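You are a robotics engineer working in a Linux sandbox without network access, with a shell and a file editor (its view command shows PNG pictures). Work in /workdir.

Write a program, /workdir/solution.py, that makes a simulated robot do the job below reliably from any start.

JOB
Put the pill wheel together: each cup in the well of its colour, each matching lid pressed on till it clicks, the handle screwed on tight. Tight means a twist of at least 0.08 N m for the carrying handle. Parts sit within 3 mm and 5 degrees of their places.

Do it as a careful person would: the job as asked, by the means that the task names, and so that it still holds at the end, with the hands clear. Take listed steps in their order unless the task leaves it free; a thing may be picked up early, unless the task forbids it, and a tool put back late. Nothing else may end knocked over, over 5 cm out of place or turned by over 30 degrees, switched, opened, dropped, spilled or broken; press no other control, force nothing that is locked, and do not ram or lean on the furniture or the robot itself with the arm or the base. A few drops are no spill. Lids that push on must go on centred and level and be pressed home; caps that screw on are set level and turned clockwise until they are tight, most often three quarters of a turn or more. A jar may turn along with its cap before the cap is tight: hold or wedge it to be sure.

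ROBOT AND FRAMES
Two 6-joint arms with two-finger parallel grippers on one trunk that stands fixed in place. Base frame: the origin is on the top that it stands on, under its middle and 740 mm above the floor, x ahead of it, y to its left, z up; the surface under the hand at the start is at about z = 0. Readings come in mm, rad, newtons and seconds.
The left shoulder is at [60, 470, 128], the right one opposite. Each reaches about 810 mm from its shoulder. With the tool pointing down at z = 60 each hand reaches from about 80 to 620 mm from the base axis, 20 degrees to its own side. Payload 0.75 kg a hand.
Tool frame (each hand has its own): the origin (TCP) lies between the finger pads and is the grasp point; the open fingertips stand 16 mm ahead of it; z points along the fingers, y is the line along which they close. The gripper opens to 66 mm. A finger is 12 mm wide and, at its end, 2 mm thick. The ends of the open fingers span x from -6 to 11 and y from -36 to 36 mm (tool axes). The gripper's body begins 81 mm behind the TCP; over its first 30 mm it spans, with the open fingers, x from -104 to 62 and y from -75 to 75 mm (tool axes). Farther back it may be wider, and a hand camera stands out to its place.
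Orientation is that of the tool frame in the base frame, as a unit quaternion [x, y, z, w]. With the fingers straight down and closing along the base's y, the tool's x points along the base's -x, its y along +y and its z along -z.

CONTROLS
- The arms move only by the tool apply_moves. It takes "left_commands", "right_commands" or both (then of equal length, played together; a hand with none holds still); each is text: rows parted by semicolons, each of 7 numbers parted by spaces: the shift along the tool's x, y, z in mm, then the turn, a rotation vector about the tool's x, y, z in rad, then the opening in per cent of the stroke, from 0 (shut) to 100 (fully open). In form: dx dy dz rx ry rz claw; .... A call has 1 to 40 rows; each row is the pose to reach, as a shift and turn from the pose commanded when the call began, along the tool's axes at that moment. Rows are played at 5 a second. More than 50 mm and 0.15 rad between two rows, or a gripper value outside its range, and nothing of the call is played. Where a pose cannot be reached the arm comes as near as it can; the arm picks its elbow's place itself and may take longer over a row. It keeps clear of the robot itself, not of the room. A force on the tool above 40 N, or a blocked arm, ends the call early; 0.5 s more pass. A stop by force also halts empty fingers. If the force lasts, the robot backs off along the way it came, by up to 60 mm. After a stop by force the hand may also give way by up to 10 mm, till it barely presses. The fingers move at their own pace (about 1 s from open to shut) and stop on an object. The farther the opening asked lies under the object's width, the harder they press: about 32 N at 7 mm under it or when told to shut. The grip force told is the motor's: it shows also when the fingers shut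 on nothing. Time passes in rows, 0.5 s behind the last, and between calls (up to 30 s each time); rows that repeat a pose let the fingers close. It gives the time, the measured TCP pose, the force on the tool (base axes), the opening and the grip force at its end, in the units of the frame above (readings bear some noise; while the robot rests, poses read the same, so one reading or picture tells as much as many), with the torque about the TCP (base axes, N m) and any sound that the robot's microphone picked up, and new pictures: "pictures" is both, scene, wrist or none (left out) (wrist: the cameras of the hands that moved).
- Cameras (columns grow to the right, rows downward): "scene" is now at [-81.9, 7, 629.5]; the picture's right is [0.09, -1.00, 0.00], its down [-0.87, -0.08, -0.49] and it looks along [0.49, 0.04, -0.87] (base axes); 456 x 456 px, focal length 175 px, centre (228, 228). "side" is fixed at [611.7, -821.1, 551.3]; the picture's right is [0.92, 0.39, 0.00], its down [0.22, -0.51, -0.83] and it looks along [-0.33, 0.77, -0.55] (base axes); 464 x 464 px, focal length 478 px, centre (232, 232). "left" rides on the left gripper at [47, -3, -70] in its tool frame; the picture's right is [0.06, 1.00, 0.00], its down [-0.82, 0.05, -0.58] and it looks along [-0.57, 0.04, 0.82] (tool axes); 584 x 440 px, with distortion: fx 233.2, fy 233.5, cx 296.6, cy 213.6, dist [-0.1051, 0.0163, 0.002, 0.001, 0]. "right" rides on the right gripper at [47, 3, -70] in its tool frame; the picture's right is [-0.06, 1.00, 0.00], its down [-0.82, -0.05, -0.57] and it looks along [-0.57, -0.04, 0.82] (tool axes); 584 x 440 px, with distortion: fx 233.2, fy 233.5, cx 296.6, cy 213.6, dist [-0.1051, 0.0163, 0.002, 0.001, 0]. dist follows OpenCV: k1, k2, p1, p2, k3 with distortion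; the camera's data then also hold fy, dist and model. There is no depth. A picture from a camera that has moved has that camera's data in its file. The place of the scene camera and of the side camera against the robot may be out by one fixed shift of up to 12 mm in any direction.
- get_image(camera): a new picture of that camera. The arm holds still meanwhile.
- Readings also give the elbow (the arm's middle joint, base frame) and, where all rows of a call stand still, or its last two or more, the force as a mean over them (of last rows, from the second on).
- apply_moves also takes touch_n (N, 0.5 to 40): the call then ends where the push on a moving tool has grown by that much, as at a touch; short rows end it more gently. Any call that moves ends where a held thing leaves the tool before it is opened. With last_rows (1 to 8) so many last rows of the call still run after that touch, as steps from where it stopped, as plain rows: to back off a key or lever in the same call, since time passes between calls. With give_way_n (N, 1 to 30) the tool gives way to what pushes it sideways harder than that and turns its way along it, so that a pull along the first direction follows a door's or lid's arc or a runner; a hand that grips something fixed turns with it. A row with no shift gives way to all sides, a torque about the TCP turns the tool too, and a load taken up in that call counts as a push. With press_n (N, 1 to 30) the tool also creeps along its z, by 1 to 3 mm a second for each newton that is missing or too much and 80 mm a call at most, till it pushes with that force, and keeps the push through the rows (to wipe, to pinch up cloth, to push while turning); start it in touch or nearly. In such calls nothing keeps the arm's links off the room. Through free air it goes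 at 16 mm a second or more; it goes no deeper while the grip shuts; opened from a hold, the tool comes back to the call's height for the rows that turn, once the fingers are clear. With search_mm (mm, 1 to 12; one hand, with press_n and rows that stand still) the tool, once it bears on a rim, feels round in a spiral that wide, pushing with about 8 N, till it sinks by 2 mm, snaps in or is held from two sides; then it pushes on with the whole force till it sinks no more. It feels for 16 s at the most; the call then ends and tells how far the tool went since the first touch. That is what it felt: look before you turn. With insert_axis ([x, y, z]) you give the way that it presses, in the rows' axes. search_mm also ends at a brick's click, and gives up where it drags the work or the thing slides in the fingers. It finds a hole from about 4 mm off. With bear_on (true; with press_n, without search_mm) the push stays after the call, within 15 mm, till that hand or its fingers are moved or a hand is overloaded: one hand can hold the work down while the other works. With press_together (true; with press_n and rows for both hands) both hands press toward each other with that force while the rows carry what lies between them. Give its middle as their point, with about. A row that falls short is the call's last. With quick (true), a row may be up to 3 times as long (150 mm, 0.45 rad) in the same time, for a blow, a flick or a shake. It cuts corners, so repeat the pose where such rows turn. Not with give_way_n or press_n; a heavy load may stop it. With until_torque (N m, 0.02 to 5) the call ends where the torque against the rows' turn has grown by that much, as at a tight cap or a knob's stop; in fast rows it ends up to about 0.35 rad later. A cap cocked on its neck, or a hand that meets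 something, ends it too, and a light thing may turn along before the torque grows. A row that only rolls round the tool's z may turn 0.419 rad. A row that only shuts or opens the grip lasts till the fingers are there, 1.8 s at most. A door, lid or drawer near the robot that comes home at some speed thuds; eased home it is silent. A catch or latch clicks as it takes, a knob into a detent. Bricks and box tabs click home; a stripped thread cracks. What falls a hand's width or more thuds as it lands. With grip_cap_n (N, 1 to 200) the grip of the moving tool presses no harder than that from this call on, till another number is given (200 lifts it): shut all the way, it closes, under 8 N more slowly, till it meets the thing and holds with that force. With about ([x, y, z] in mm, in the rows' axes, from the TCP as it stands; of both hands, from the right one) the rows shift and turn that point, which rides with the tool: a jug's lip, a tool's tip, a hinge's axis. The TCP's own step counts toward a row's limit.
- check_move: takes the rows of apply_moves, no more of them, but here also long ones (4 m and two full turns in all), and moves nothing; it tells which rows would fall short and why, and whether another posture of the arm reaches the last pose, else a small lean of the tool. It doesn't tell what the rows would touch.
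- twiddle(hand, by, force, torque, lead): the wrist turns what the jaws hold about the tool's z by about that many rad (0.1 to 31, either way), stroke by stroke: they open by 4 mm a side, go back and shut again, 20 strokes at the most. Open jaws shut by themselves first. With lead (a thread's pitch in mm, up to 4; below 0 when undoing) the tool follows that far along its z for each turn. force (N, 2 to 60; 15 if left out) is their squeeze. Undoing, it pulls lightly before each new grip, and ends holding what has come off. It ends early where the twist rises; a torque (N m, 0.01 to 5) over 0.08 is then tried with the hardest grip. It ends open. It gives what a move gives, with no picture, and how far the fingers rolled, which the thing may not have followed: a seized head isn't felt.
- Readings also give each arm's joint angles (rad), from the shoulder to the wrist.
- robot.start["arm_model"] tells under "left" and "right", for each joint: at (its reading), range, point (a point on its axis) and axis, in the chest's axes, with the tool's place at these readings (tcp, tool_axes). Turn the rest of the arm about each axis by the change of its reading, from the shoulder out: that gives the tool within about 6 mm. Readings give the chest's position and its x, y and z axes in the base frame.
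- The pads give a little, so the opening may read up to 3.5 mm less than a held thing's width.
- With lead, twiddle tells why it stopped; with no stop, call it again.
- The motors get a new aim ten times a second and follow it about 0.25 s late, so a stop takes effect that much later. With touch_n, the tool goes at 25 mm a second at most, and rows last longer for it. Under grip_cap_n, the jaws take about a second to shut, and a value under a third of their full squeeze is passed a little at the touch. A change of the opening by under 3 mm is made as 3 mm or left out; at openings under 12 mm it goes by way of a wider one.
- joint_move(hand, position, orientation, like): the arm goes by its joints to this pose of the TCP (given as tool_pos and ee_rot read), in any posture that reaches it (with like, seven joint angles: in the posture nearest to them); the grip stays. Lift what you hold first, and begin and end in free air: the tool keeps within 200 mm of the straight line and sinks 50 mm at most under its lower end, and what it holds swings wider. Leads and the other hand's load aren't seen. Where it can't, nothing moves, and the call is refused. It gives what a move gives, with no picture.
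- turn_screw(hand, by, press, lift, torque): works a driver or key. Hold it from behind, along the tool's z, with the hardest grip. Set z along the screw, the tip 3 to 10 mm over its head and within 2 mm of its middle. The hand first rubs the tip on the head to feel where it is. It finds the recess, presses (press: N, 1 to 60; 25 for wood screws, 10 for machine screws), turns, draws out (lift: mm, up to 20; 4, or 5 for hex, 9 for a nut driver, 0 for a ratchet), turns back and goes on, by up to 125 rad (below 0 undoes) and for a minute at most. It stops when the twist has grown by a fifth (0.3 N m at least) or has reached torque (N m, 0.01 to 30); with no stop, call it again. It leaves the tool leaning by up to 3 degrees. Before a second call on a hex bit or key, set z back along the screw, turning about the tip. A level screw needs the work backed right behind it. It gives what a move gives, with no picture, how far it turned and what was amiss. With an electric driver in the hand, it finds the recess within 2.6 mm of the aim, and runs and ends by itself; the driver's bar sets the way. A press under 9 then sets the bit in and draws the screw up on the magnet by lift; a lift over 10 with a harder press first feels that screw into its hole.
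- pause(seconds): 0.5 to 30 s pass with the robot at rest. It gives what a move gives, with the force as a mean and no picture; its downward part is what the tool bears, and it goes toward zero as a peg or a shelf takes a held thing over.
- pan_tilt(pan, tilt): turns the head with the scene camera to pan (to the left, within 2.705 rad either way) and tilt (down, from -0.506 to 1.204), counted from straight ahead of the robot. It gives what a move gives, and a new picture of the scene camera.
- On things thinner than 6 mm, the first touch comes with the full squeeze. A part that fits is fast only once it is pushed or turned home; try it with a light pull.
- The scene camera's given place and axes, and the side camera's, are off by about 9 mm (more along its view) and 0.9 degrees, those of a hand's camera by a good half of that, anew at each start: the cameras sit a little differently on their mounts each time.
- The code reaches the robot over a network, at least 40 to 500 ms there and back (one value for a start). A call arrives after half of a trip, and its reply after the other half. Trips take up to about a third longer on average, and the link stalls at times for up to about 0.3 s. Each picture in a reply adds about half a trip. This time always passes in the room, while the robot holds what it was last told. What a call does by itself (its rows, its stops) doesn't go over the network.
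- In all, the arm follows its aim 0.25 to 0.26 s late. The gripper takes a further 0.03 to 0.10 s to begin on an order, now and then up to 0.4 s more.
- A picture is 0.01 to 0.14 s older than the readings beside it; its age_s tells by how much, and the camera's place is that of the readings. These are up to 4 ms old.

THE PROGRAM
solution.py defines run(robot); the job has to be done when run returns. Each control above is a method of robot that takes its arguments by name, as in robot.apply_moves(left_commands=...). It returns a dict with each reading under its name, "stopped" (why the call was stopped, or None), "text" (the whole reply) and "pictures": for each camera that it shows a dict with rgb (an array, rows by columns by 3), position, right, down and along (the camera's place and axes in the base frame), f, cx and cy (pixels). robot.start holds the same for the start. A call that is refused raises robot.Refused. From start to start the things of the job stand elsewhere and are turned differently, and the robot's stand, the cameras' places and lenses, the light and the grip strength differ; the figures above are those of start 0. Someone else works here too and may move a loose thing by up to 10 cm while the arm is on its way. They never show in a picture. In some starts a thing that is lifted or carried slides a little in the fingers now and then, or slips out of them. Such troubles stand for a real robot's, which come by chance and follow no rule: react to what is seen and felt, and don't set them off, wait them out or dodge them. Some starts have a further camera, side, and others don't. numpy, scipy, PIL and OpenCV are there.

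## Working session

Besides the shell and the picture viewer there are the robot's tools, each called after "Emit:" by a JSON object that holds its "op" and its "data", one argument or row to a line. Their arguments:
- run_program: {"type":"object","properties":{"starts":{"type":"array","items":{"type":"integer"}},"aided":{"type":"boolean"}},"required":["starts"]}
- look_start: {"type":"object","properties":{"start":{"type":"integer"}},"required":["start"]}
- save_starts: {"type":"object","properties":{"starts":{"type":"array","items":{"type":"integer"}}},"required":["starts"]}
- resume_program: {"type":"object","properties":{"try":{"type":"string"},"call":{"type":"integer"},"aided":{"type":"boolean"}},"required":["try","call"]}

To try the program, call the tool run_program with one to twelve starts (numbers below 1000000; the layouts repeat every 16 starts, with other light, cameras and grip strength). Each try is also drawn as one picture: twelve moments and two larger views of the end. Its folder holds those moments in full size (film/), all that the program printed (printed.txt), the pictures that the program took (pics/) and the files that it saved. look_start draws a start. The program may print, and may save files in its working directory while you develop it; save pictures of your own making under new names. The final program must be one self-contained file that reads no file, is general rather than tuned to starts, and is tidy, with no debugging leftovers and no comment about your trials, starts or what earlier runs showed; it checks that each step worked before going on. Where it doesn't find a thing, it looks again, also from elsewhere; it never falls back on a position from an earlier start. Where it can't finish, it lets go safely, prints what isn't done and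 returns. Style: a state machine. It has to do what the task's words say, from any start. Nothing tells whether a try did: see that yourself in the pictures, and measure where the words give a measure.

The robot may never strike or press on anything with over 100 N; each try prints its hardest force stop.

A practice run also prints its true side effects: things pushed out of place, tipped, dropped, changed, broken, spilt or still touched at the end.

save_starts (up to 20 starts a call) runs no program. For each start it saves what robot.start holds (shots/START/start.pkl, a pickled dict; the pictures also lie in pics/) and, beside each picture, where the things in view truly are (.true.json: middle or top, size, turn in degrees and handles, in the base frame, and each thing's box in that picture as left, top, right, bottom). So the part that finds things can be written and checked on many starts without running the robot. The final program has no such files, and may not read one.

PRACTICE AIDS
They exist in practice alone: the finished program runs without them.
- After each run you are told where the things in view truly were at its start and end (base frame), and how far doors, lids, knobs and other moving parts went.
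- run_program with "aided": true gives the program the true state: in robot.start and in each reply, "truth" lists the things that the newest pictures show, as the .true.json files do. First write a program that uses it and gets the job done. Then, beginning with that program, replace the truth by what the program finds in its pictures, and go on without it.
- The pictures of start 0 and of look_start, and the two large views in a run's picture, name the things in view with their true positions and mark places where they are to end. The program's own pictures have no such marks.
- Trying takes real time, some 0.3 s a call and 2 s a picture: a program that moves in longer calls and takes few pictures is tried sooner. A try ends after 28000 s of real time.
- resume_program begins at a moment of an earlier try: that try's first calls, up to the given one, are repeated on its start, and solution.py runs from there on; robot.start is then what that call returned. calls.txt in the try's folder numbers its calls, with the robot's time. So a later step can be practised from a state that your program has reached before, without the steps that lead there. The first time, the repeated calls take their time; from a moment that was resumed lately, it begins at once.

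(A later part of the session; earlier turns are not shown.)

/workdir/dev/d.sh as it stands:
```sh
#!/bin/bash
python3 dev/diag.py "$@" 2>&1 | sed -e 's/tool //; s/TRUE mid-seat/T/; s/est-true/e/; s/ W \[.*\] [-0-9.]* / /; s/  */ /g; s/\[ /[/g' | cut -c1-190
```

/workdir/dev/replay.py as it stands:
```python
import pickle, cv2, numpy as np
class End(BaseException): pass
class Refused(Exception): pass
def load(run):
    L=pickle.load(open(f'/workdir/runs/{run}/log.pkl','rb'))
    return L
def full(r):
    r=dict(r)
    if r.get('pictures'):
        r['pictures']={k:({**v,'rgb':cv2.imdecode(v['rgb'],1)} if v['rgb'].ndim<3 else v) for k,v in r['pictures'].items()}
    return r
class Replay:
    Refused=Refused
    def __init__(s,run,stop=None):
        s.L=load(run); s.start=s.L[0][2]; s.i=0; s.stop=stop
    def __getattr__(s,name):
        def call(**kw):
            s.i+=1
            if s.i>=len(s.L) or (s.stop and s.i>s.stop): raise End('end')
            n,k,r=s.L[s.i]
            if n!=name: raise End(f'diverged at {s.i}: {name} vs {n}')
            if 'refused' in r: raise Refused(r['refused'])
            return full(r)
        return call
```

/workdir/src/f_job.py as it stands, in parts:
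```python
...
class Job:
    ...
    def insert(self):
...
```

View /workdir/dev/a.png

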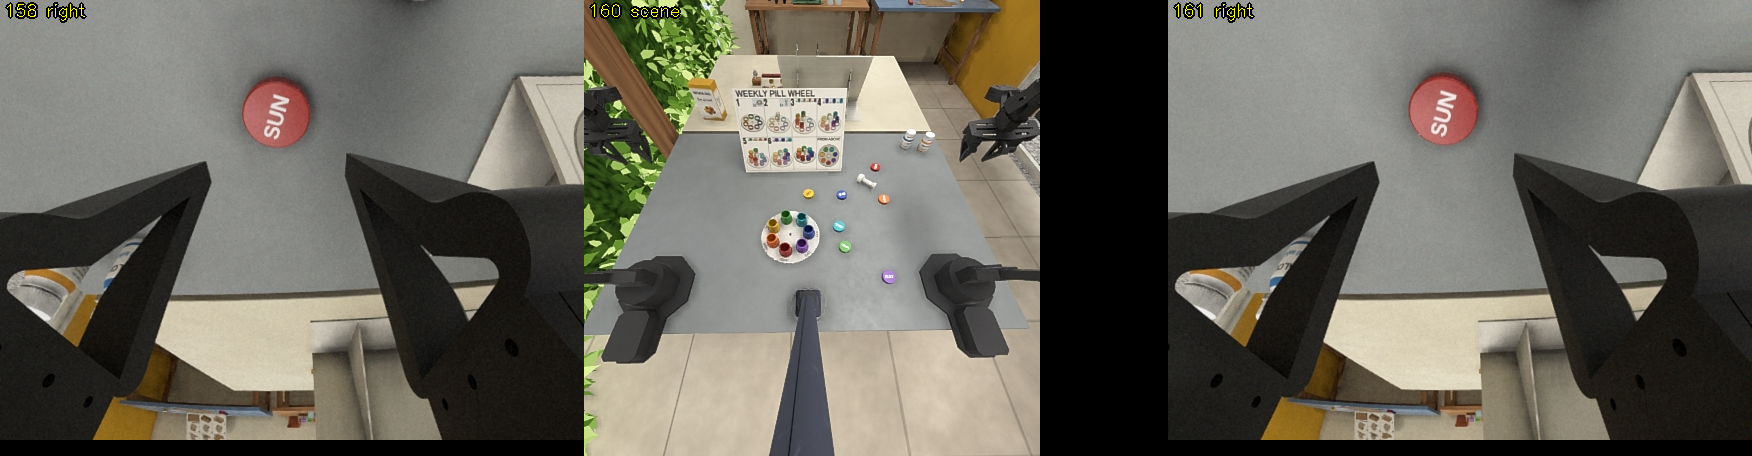

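View /workdir/dev/b.png

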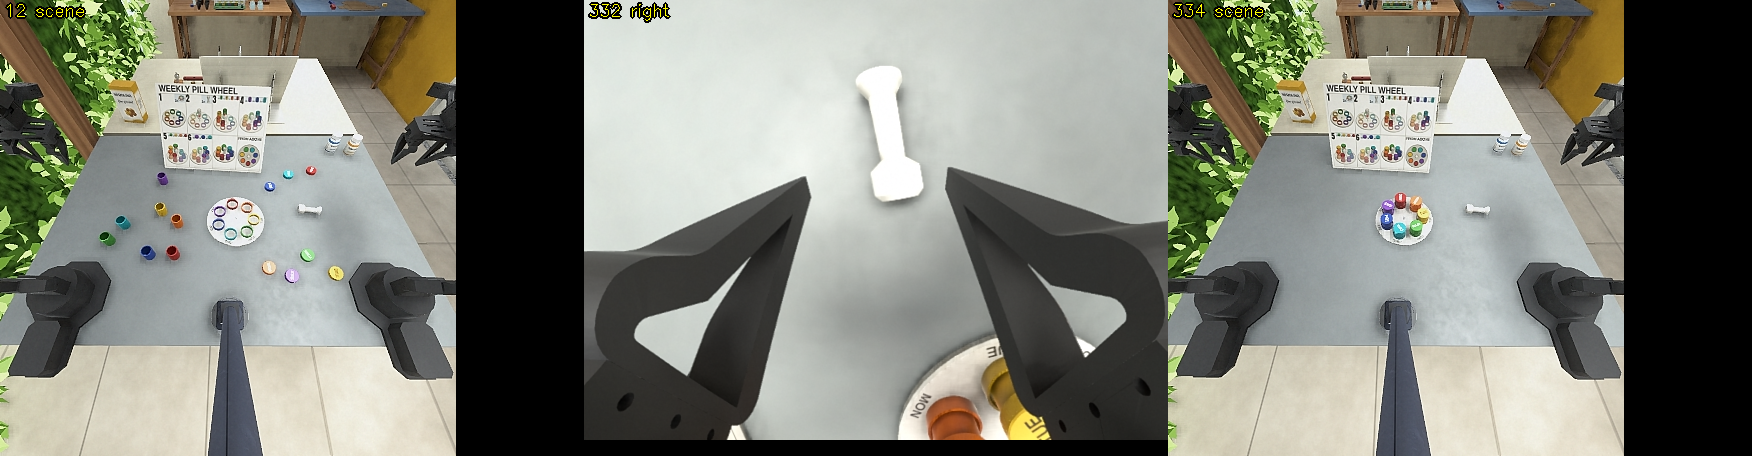

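View /workdir/dev/c.png

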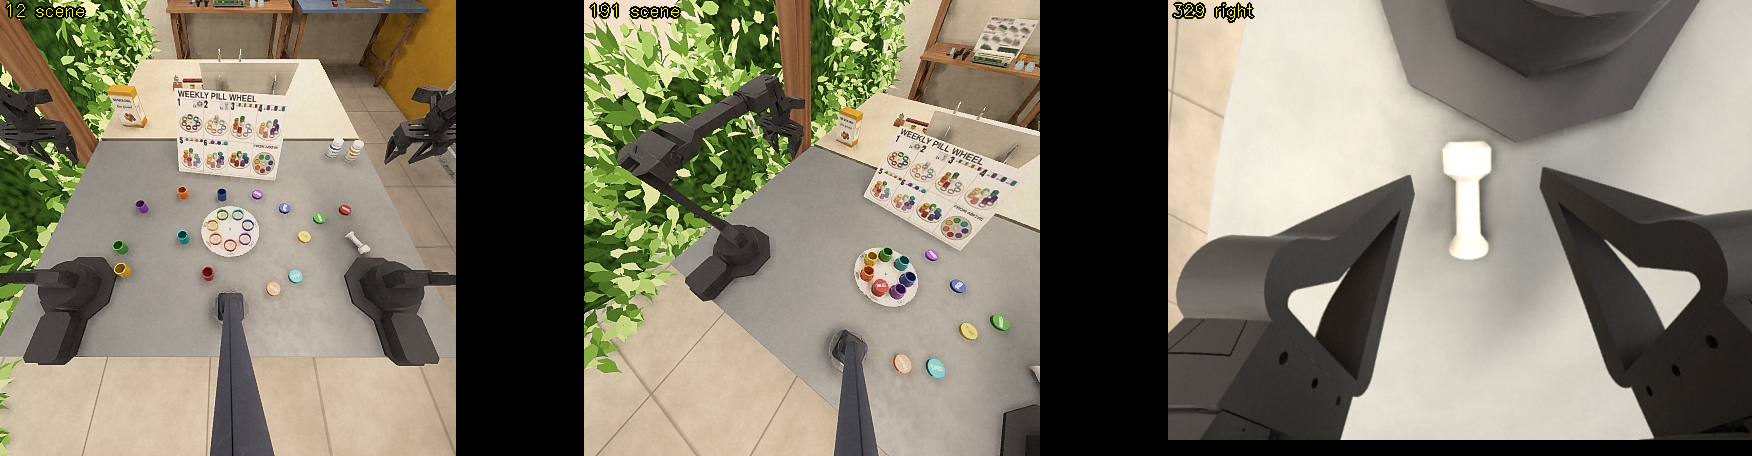

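```bash
cd /workdir && python3 - <<'EOF'
import sys; sys.path.insert(0,'dev')
from replay import *
L=load('019_start47')
for i in (330,337,394): print(i,L[i][2]['text'][:420].replace('\n',' | '),'\n',L[i][2]['right_joint angles'],L[i][2]['right_tool_pos'],'\n')
EOF
(dev/d.sh 019_start42 291 327 > /tmp/a.txt & dev/d.sh 019_start44 239 279 > /tmp/b.txt; wait); cat /tmp/a.txt /tmp/b.txt | cut -c1-150; ls shots | wc -l
```

```text
330 t: 735.0 | left_tool_pos: [355.2, 470.9, 255.7] | left_ee_rot: [-0.001, 0.998, -0.001, 0.071] | left_contact_force: [3.3, -0.8, 0.7] | left_torque: [0.04, -0.12, 0.02] | left_gripper_width: 65.7 | left_gripper_force: 0.1 | left_joint angles: [-0.003, -0.3, 0.0, 1.799, 0.002, 1.503, -0.002] | left_elbow: [27.9, 469.9, 432.0] | right_tool_pos: [195.7, -447.9, 82.6] | right_ee_rot: [-0.244, 0.956, -0.039, -0.159] | right_contact_force: [0.2, 
 [0.267, -0.38, 0.0, 2.501, -0.073, 1.342, -0.204] [195.7, -447.9, 82.6] 

337 t: 750.1 | left_tool_pos: [355.1, 470.9, 255.7] | left_ee_rot: [-0.001, 0.998, -0.001, 0.071] | left_contact_force: [4.4, -0.4, 1.8] | left_torque: [-0.02, -0.12, 0.01] | left_gripper_width: 65.7 | left_gripper_force: 0.1 | left_joint angles: [-0.003, -0.3, 0.0, 1.799, 0.002, 1.503, -0.002] | left_elbow: [27.9, 469.9, 432.0] | right_tool_pos: [196.1, -447.8, 79.5] | right_ee_rot: [-0.243, 0.956, -0.04, -0.16] | right_contact_force: [0.0,  
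 [0.269, -0.368, 0.0, 2.505, -0.075, 1.33, -0.199] [196.1, -447.8, 79.5] 

394 t: 873.6 | left_tool_pos: [354.9, 471.0, 255.6] | left_ee_rot: [-0.001, 0.998, -0.001, 0.07] | left_contact_force: [2.8, 0.0, 1.6] | left_torque: [0.02, -0.08, 0.01] | left_gripper_width: 65.7 | left_gripper_force: 0.0 | left_joint angles: [-0.003, -0.302, 0.0, 1.801, 0.002, 1.503, -0.002] | left_elbow: [27.9, 469.9, 432.0] | right_tool_pos: [194.9, -448.0, 72.6] | right_ee_rot: [-0.24, 0.956, -0.039, -0.164] | right_contact_force: [-1.2, 
 [0.264, -0.349, 0.0, 2.52, -0.073, 1.304, -0.197] [194.9, -448.0, 72.6] 

291 r n11 [241.1 -101.6 91.9] F [1.5 3.1 0.3] op 41.6 off [-13.5 -5.4 30.6] tilt [0.2 -0.0] T [-13.7 -6.3 30.5] e [0.1 -0.1 0.1] tt 0 
 fit wheel r12 sup 0.87 n 287 step [0.0 -0.2 0.5] [-0.3 0.2 0.1]
 fit part r2 sup 0.95 n 18 step [0.0 0.0 0.0] [0.0 -0.0 0.0]
== insert blue lid
292 r n 4 [254.6 -97.2 85.7] F [-2.4 -3.8 0.3] op 41.6 off [0.1 -1.0 24.4] tilt [0.1 0.1] T [0.3 -1.3 24.5] e [-0.4 -0.8 -0.0] tt 0 
293 r n 3 [254.0 -96.3 79.3] F [0.4 1.1 1.3] op 41.6 off [-0.3 0.1 18.0] tilt [-0.2 -0.4] T [-0.7 -0.3 18.5] e [0.1 -0.8 -0.4] tt 0 
 fit wheel r12 sup 0.80 n 227 step [-0.1 -0.2 0.3] [-0.3 0.3 0.0]
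 fit part r2 sup 0.90 n 9 step [0.0 0.0 0.0] [0.0 -0.0 -0.0]
294 r n 4 [253.9 -96.1 74.1] F [1.0 0.3 1.6] op 41.6 off [-0.5 0.4 12.8] tilt [-0.1 -0.4] T [-0.7 -0.3 12.5] e [-0.0 -0.5 0.3] tt 0 
295 r n 2 [254.0 -96.4 72.1] F [-0.2 0.7 2.4] op 41.6 off [-0.4 0.1 10.9] tilt [-0.2 -0.4] T [-0.7 -0.3 10.5] e [0.0 -0.8 0.4] tt 0 
296 r n 2 [253.8 -95.7 69.2] F [0.4 0.6 1.8] op 41.6 off [-0.6 0.7 7.9] tilt [-0.1 -0.4] T [-0.7 0.7 8.5] e [-0.1 -1.2 -0.6] tt 0 
297 r n 2 [254.0 -95.6 67.0] F [-0.5 1.2 2.0] op 41.6 off [-0.3 0.8 5.8] tilt [-0.2 -0.4] T [-0.7 0.7 5.5] e [0.1 -1.1 0.3] tt 0 
298 r n 2 [254.1 -95.8 64.7] F [0.9 0.0 1.3] op 41.6 off [-0.2 0.7 3.5] tilt [-0.2 -0.3] T [-0.7 0.7 3.5] e [0.2 -1.2 -0.0] tt 0 
299 r n 2 [254.0 -96.0 62.7] F [-1.1 1.7 1.6] op 41.6 off [-0.4 0.5 1.4] tilt [-0.2 -0.4] T [-0.7 -0.3 1.5] e [0.0 -0.4 -0.1] tt 0 
300 r n 2 [254.4 -95.3 62.5] F [-0.7 -2.1 7.2] op 41.6 off [0.1 1.3 1.3] tilt [-0.4 -0.6] T [0.3 0.7 1.5] e [-0.4 -0.6 -0.2] tt 0 
== press blue lid
301 r n 2 [254.5 -95.2 62.3] F [-0.7 -1.1 14.8] op 41.6 off [0.2 1.4 1.0] tilt [-0.4 -0.8] T [0.3 0.7 1.5] e [-0.3 -0.5 -0.4] tt 0 
302 r n 2 [254.2 -95.3 62.1] F [-0.5 -1.0 17.1] op 41.6 off [-0.2 1.3 0.9] tilt [-0.1 -0.9] T [-0.7 0.7 0.5] e [0.3 -0.6 0.4] tt 0 
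303 r n 2 [253.9 -95.4 62.0] F [2.3 -1.1 19.2] op 41.6 off [-0.6 1.3 0.7] tilt [0.1 -1.1] T [-0.7 0.7 0.5] e [-0.1 -0.7 0.2] tt 0 
304 r n 2 [253.5 -95.8 61.1] F [4.4 2.7 19.4] op 41.6 off [-1.2 0.9 -0.1] tilt [0.7 -1.2] T [-0.7 0.7 0.5] e [-0.6 -1.1 -0.6] tt 1 
305 r n 2 [253.4 -96.2 60.7] F [5.1 4.6 20.1] op 41.6 off [-1.4 0.5 -0.5] tilt [0.8 -1.3] T [-1.7 -0.3 0.5] e [0.2 -0.5 -1.0] tt 1 
306 r n 2 [252.1 -97.2 60.0] F [6.8 2.5 18.5] op 41.6 off [-2.8 -0.4 -1.3] tilt [1.4 -1.3] T [-1.7 -1.3 0.5] e [-1.2 -0.4 -1.8] tt 2 
307 r n 2 [251.4 -98.0 59.2] F [7.1 4.3 19.0] op 41.6 off [-3.8 -1.2 -2.0] tilt [2.1 -1.4] T [-2.7 -1.3 1.5] e [-1.1 -1.2 -3.5] tt 3 
308 r n 2 [249.9 -98.4 57.5] F [6.9 5.0 19.5] op 41.6 off [-5.5 -1.6 -3.7] tilt [2.7 -1.4] T [-2.7 -1.3 1.5] e [-2.7 -1.6 -5.2] tt 4 
309 r n 2 [247.7 -99.5 54.7] F [7.2 5.7 18.1] op 41.3 off [-8.0 -2.8 -6.5] tilt [3.4 -1.3] T [-3.7 -2.3 1.5] e [-4.1 -1.8 -8.0] tt 6 
310 r n 2 [241.0 -103.4 43.9] F [-0.5 0.7 5.7] op 32.2 off [-15.3 -7.0 -17.4] tilt [5.1 -0.5] T [2.3 -2.3 4.5] e [-17.2 -5.9 -21.9] tt 6 stopped in ro
311 r n 1 [248.7 -101.0 48.9] F [-1.4 -0.9 -3.2] op 32.2 off [-6.0 -5.1 -12.3] tilt [0.9 1.1] T [3.0 1.4 10.5] e [-15.5 -7.9 -22.8] tt 2 
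== release blue lid
312 r n 4 [251.8 -99.3 51.9] F [0.5 0.1 -1.7] op 54.2 off [-2.7 -3.3 -9.3] tilt [0.3 0.8] T [1.0 -0.6 1.5] e [-10.2 -4.0 -10.8] tt 0 
313 r n 8 [238.8 -105.0 129.6] F [0.3 -0.6 -1.9] op 54.2 
 fit wheel r12 sup 0.82 n 327 step [-3.9 0.3 0.3] [-0.0 0.2 2.0]
 fit wheel r12 sup 0.91 n 365 step [-4.2 0.2 0.3] [0.0 0.2 2.3]
== tamp blue lid
 fit wheel r12 sup 0.87 n 345 step [0.0 0.0 0.2] [-0.0 0.2 -0.1]
314 r n 4 [238.1 -103.6 131.7] F [1.4 3.7 -0.8] op 0.0 
315 r n13 [259.1 -96.5 86.6] F [0.4 1.1 1.6] op 0.0 
316 r n 2 [258.9 -97.2 83.7] F [0.5 1.7 2.1] op 0.0 
317 r n 2 [258.8 -97.7 81.5] F [-0.2 1.5 1.5] op 0.0 
318 r n 2 [258.9 -98.1 78.8] F [0.3 0.8 2.3] op 0.0 
319 r n 2 [258.6 -98.5 76.5] F [-0.7 1.1 2.8] op 0.0 
320 r n 2 [259.0 -97.8 74.3] F [0.4 1.3 1.9] op 0.0 
321 r n 2 [259.1 -97.8 73.0] F [-0.3 -0.3 5.6] op 0.0 
322 r n 2 [258.8 -97.9 72.7] F [0.5 -1.0 7.0] op 0.0 
323 r n 2 [258.1 -98.2 72.1] F [0.3 0.1 12.1] op 0.0 
324 r n 2 [257.2 -99.0 71.6] F [1.3 -0.2 16.8] op 0.0 
325 r n 2 [257.1 -99.5 71.2] F [3.7 4.8 17.5] op 0.0 heard snap 
326 r n 1 [259.1 -99.1 72.4] F [-0.7 0.4 1.6] op 0.0 
327 r n 7 [245.6 -103.2 131.4] F [1.0 0.3 -2.4] op 0.0 
== approach purple lid
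End('end')
239 r n18 [372.7 17.8 88.7] F [-1.6 -4.2 0.5] op 41.3 off [2.6 -7.4 31.6] tilt [-0.5 -0.1] T [3.6 -7.5 32.5] e [-2.5 -2.2 -0.9] tt 0 
 fit wheel r12 sup 0.86 n 335 step [0.2 0.1 -0.2] [0.1 -0.1 -0.1]
 fit part r2 sup 0.93 n 27 step [-0.0 0.0 -0.0] [-0.0 0.0 0.0]
== insert green lid
240 r n 3 [370.3 26.3 83.7] F [-4.3 -7.0 -0.8] op 41.3 off [0.2 1.2 26.9] tilt [-0.0 -0.2] T [0.6 0.5 27.5] e [-2.0 -1.7 -0.9] tt 0 
241 r n 3 [370.0 26.1 76.5] F [1.6 1.5 2.3] op 41.3 off [-0.1 1.0 19.7] tilt [0.1 0.0] T [0.6 0.5 20.5] e [-2.3 -1.9 -1.1] tt 0 
 fit wheel r12 sup 0.83 n 348 step [0.1 -0.1 -0.3] [0.2 -0.0 -0.1]
 fit part r2 sup 0.91 n 58 step [0.0 0.0 -0.0] [-0.0 0.0 -0.0]
242 r n 5 [370.5 26.5 72.0] F [0.2 1.0 2.3] op 41.3 off [0.3 1.2 15.3] tilt [-0.0 -0.2] T [0.6 0.5 15.5] e [-1.8 -1.5 -0.6] tt 0 
243 r n 2 [370.4 26.3 70.0] F [1.0 1.4 1.4] op 41.3 off [0.1 1.0 13.3] tilt [-0.1 -0.2] T [0.6 0.5 13.5] e [-1.9 -1.7 -0.6] tt 0 
244 r n 2 [369.7 25.0 65.6] F [1.9 2.6 1.5] op 41.3 off [-0.6 -0.3 8.9] tilt [0.0 0.0] T [-0.4 -0.5 8.5] e [-1.6 -2.0 0.0] tt 0 
245 r n 2 [370.4 25.0 63.7] F [2.1 2.5 5.5] op 41.3 off [0.2 -0.2 7.0] tilt [-0.1 -0.1] T [0.6 -0.5 7.5] e [-1.8 -2.0 -0.9] tt 0 
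246 r n13 [369.1 23.0 60.3] F [-2.4 -3.3 0.0] op 41.3 off [-1.3 -2.5 3.6] tilt [0.3 0.4] T [-0.4 -3.5 3.5] e [-2.3 -1.1 -0.3] tt 1 
247 r n 2 [369.9 24.3 60.2] F [1.3 1.5 2.1] op 41.3 off [-0.4 -1.0 3.4] tilt [0.1 0.1] T [0.6 -1.5 3.5] e [-2.4 -1.7 -0.4] tt 0 
248 r n 2 [370.1 24.8 58.9] F [-0.1 0.2 1.1] op 41.3 off [-0.2 -0.5 2.2] tilt [0.0 -0.0] T [0.6 -1.5 2.5] e [-2.2 -1.2 -0.6] tt 0 
249 r n 2 [370.2 25.6 57.5] F [1.6 3.6 8.7] op 41.3 off [-0.0 0.4 0.8] tilt [-0.0 -0.3] T [0.6 -0.5 1.5] e [-2.1 -1.4 -1.1] tt 0 
== press green lid
250 r n 2 [370.2 26.0 57.3] F [0.3 -0.3 11.6] op 41.3 off [-0.1 0.8 0.6] tilt [-0.0 -0.4] T [0.6 -0.5 0.5] e [-2.1 -0.9 -0.3] tt 0 
251 r n 2 [370.2 25.7 57.2] F [2.0 5.2 13.7] op 41.3 off [0.0 0.4 0.5] tilt [-0.4 -0.3] T [0.6 -0.5 0.5] e [-2.1 -1.3 -0.3] tt 0 
252 r n 2 [370.3 24.9 57.5] F [3.7 6.1 15.8] op 41.3 off [0.2 -0.4 0.8] tilt [-0.6 -0.1] T [0.6 -1.5 0.5] e [-1.9 -1.1 -0.1] tt 0 
253 r n 2 [370.0 23.4 57.1] F [-0.5 2.1 17.2] op 41.3 off [-0.1 -2.0 0.3] tilt [-0.7 0.3] T [0.6 -2.5 0.5] e [-2.2 -1.7 -0.5] tt 1 
254 r n 2 [370.1 23.3 57.0] F [4.0 9.4 18.9] op 41.3 off [0.0 -2.1 0.2] tilt [-0.8 0.3] T [0.6 -2.5 0.5] e [-2.1 -1.8 -0.6] tt 1 
255 r n 2 [370.0 23.0 56.5] F [2.1 7.9 19.2] op 41.3 off [0.1 -2.6 -0.3] tilt [-1.3 0.6] T [0.6 -2.5 0.5] e [-2.1 -2.2 -1.2] tt 1 
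256 r n 2 [369.8 22.5 56.1] F [1.7 9.6 18.3] op 41.3 off [-0.1 -3.1 -0.8] tilt [-1.5 0.9] T [0.6 -3.5 0.5] e [-2.3 -1.7 -1.6] tt 2 
257 r n 2 [369.9 19.9 52.3] F [-1.2 6.7 17.4] op 41.6 off [0.1 -6.0 -4.6] tilt [-1.7 2.0] T [-0.4 -2.5 1.5] e [-1.2 -4.5 -6.5] tt 3 
258 r n 2 [370.2 18.0 48.5] F [2.1 9.6 17.6] op 40.6 off [0.3 -8.2 -8.5] tilt [-1.7 2.6] T [-0.4 -2.5 1.5] e [-0.9 -6.6 -10.4] tt 3 
259 r n 2 [372.8 9.5 36.0] F [1.9 1.4 5.6] op 28.2 off [2.9 -17.3 -21.2] tilt [-1.6 4.8] T [-1.4 1.5 2.5] e [2.6 -19.5 -24.1] tt 2 stopped in row 2 (r
260 r n 1 [369.0 19.1 41.4] F [-2.0 -3.7 -1.7] op 28.2 off [-1.4 -6.8 -15.5] tilt [0.7 1.7] T [0.0 1.3 9.5] e [1.6 -19.3 -25.3] tt 2 
== release green lid
261 r n 4 [369.4 21.0 42.1] F [0.9 1.5 -1.2] op 54.1 off [-1.0 -4.6 -14.7] tilt [0.7 1.1] T [0.0 -0.7 1.5] e [2.0 -15.2 -16.6] tt 0 
262 r n 8 [372.6 12.0 126.8] F [-0.7 -0.6 -2.1] op 54.1 
 fit wheel r12 sup 0.82 n 403 step [3.1 -5.5 0.1] [-0.1 0.1 2.6]
 fit wheel r12 sup 0.88 n 435 step [3.1 -5.8 -0.1] [-0.1 0.1 3.1]
== tamp green lid
 fit wheel r12 sup 0.75 n 377 step [-0.1 0.0 -0.1] [-0.1 -0.1 -0.0]
263 r n 4 [373.1 11.7 128.8] F [1.7 1.8 -1.3] op 0.0 
264 r n13 [368.2 34.1 91.4] F [0.4 1.4 1.0] op 0.0 
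265 r n 2 [367.1 32.1 84.0] F [1.3 1.9 1.0] op 0.0 
266 r n 2 [367.1 32.3 83.2] F [1.7 2.5 2.0] op 0.0 
267 r n 2 [366.6 31.4 78.1] F [1.9 2.7 2.1] op 0.0 
268 r n 2 [365.8 32.0 77.4] F [-0.1 -0.7 0.1] op 0.0 
269 r n 2 [366.1 32.2 75.6] F [2.8 2.1 2.4] op 0.0 
270 r n 2 [365.6 32.0 73.0] F [2.6 1.6 1.5] op 0.0 
271 r n 2 [366.1 32.9 73.2] F [1.0 2.1 1.9] op 0.0 
272 r n 2 [365.4 32.5 69.6] F [1.9 2.7 6.8] op 0.0 
273 r n 2 [365.5 31.9 69.4] F [-0.2 -0.8 7.4] op 0.0 
274 r n 2 [365.6 31.7 69.2] F [1.9 2.9 12.1] op 0.0 
275 r n 2 [366.0 30.4 68.8] F [0.9 2.3 13.8] op 0.0 
276 r n 2 [365.7 30.3 68.6] F [0.6 4.4 16.0] op 0.0 
277 r n 2 [365.4 30.1 68.5] F [3.1 9.4 17.9] op 0.0 heard snap 
278 r n 1 [363.6 31.0 69.5] F [-1.6 -2.2 1.5] op 0.0 
279 r n 8 [368.6 22.4 135.9] F [-1.0 -0.2 -2.0] op 0.0 
== approach teal lid
End('end')
16
```

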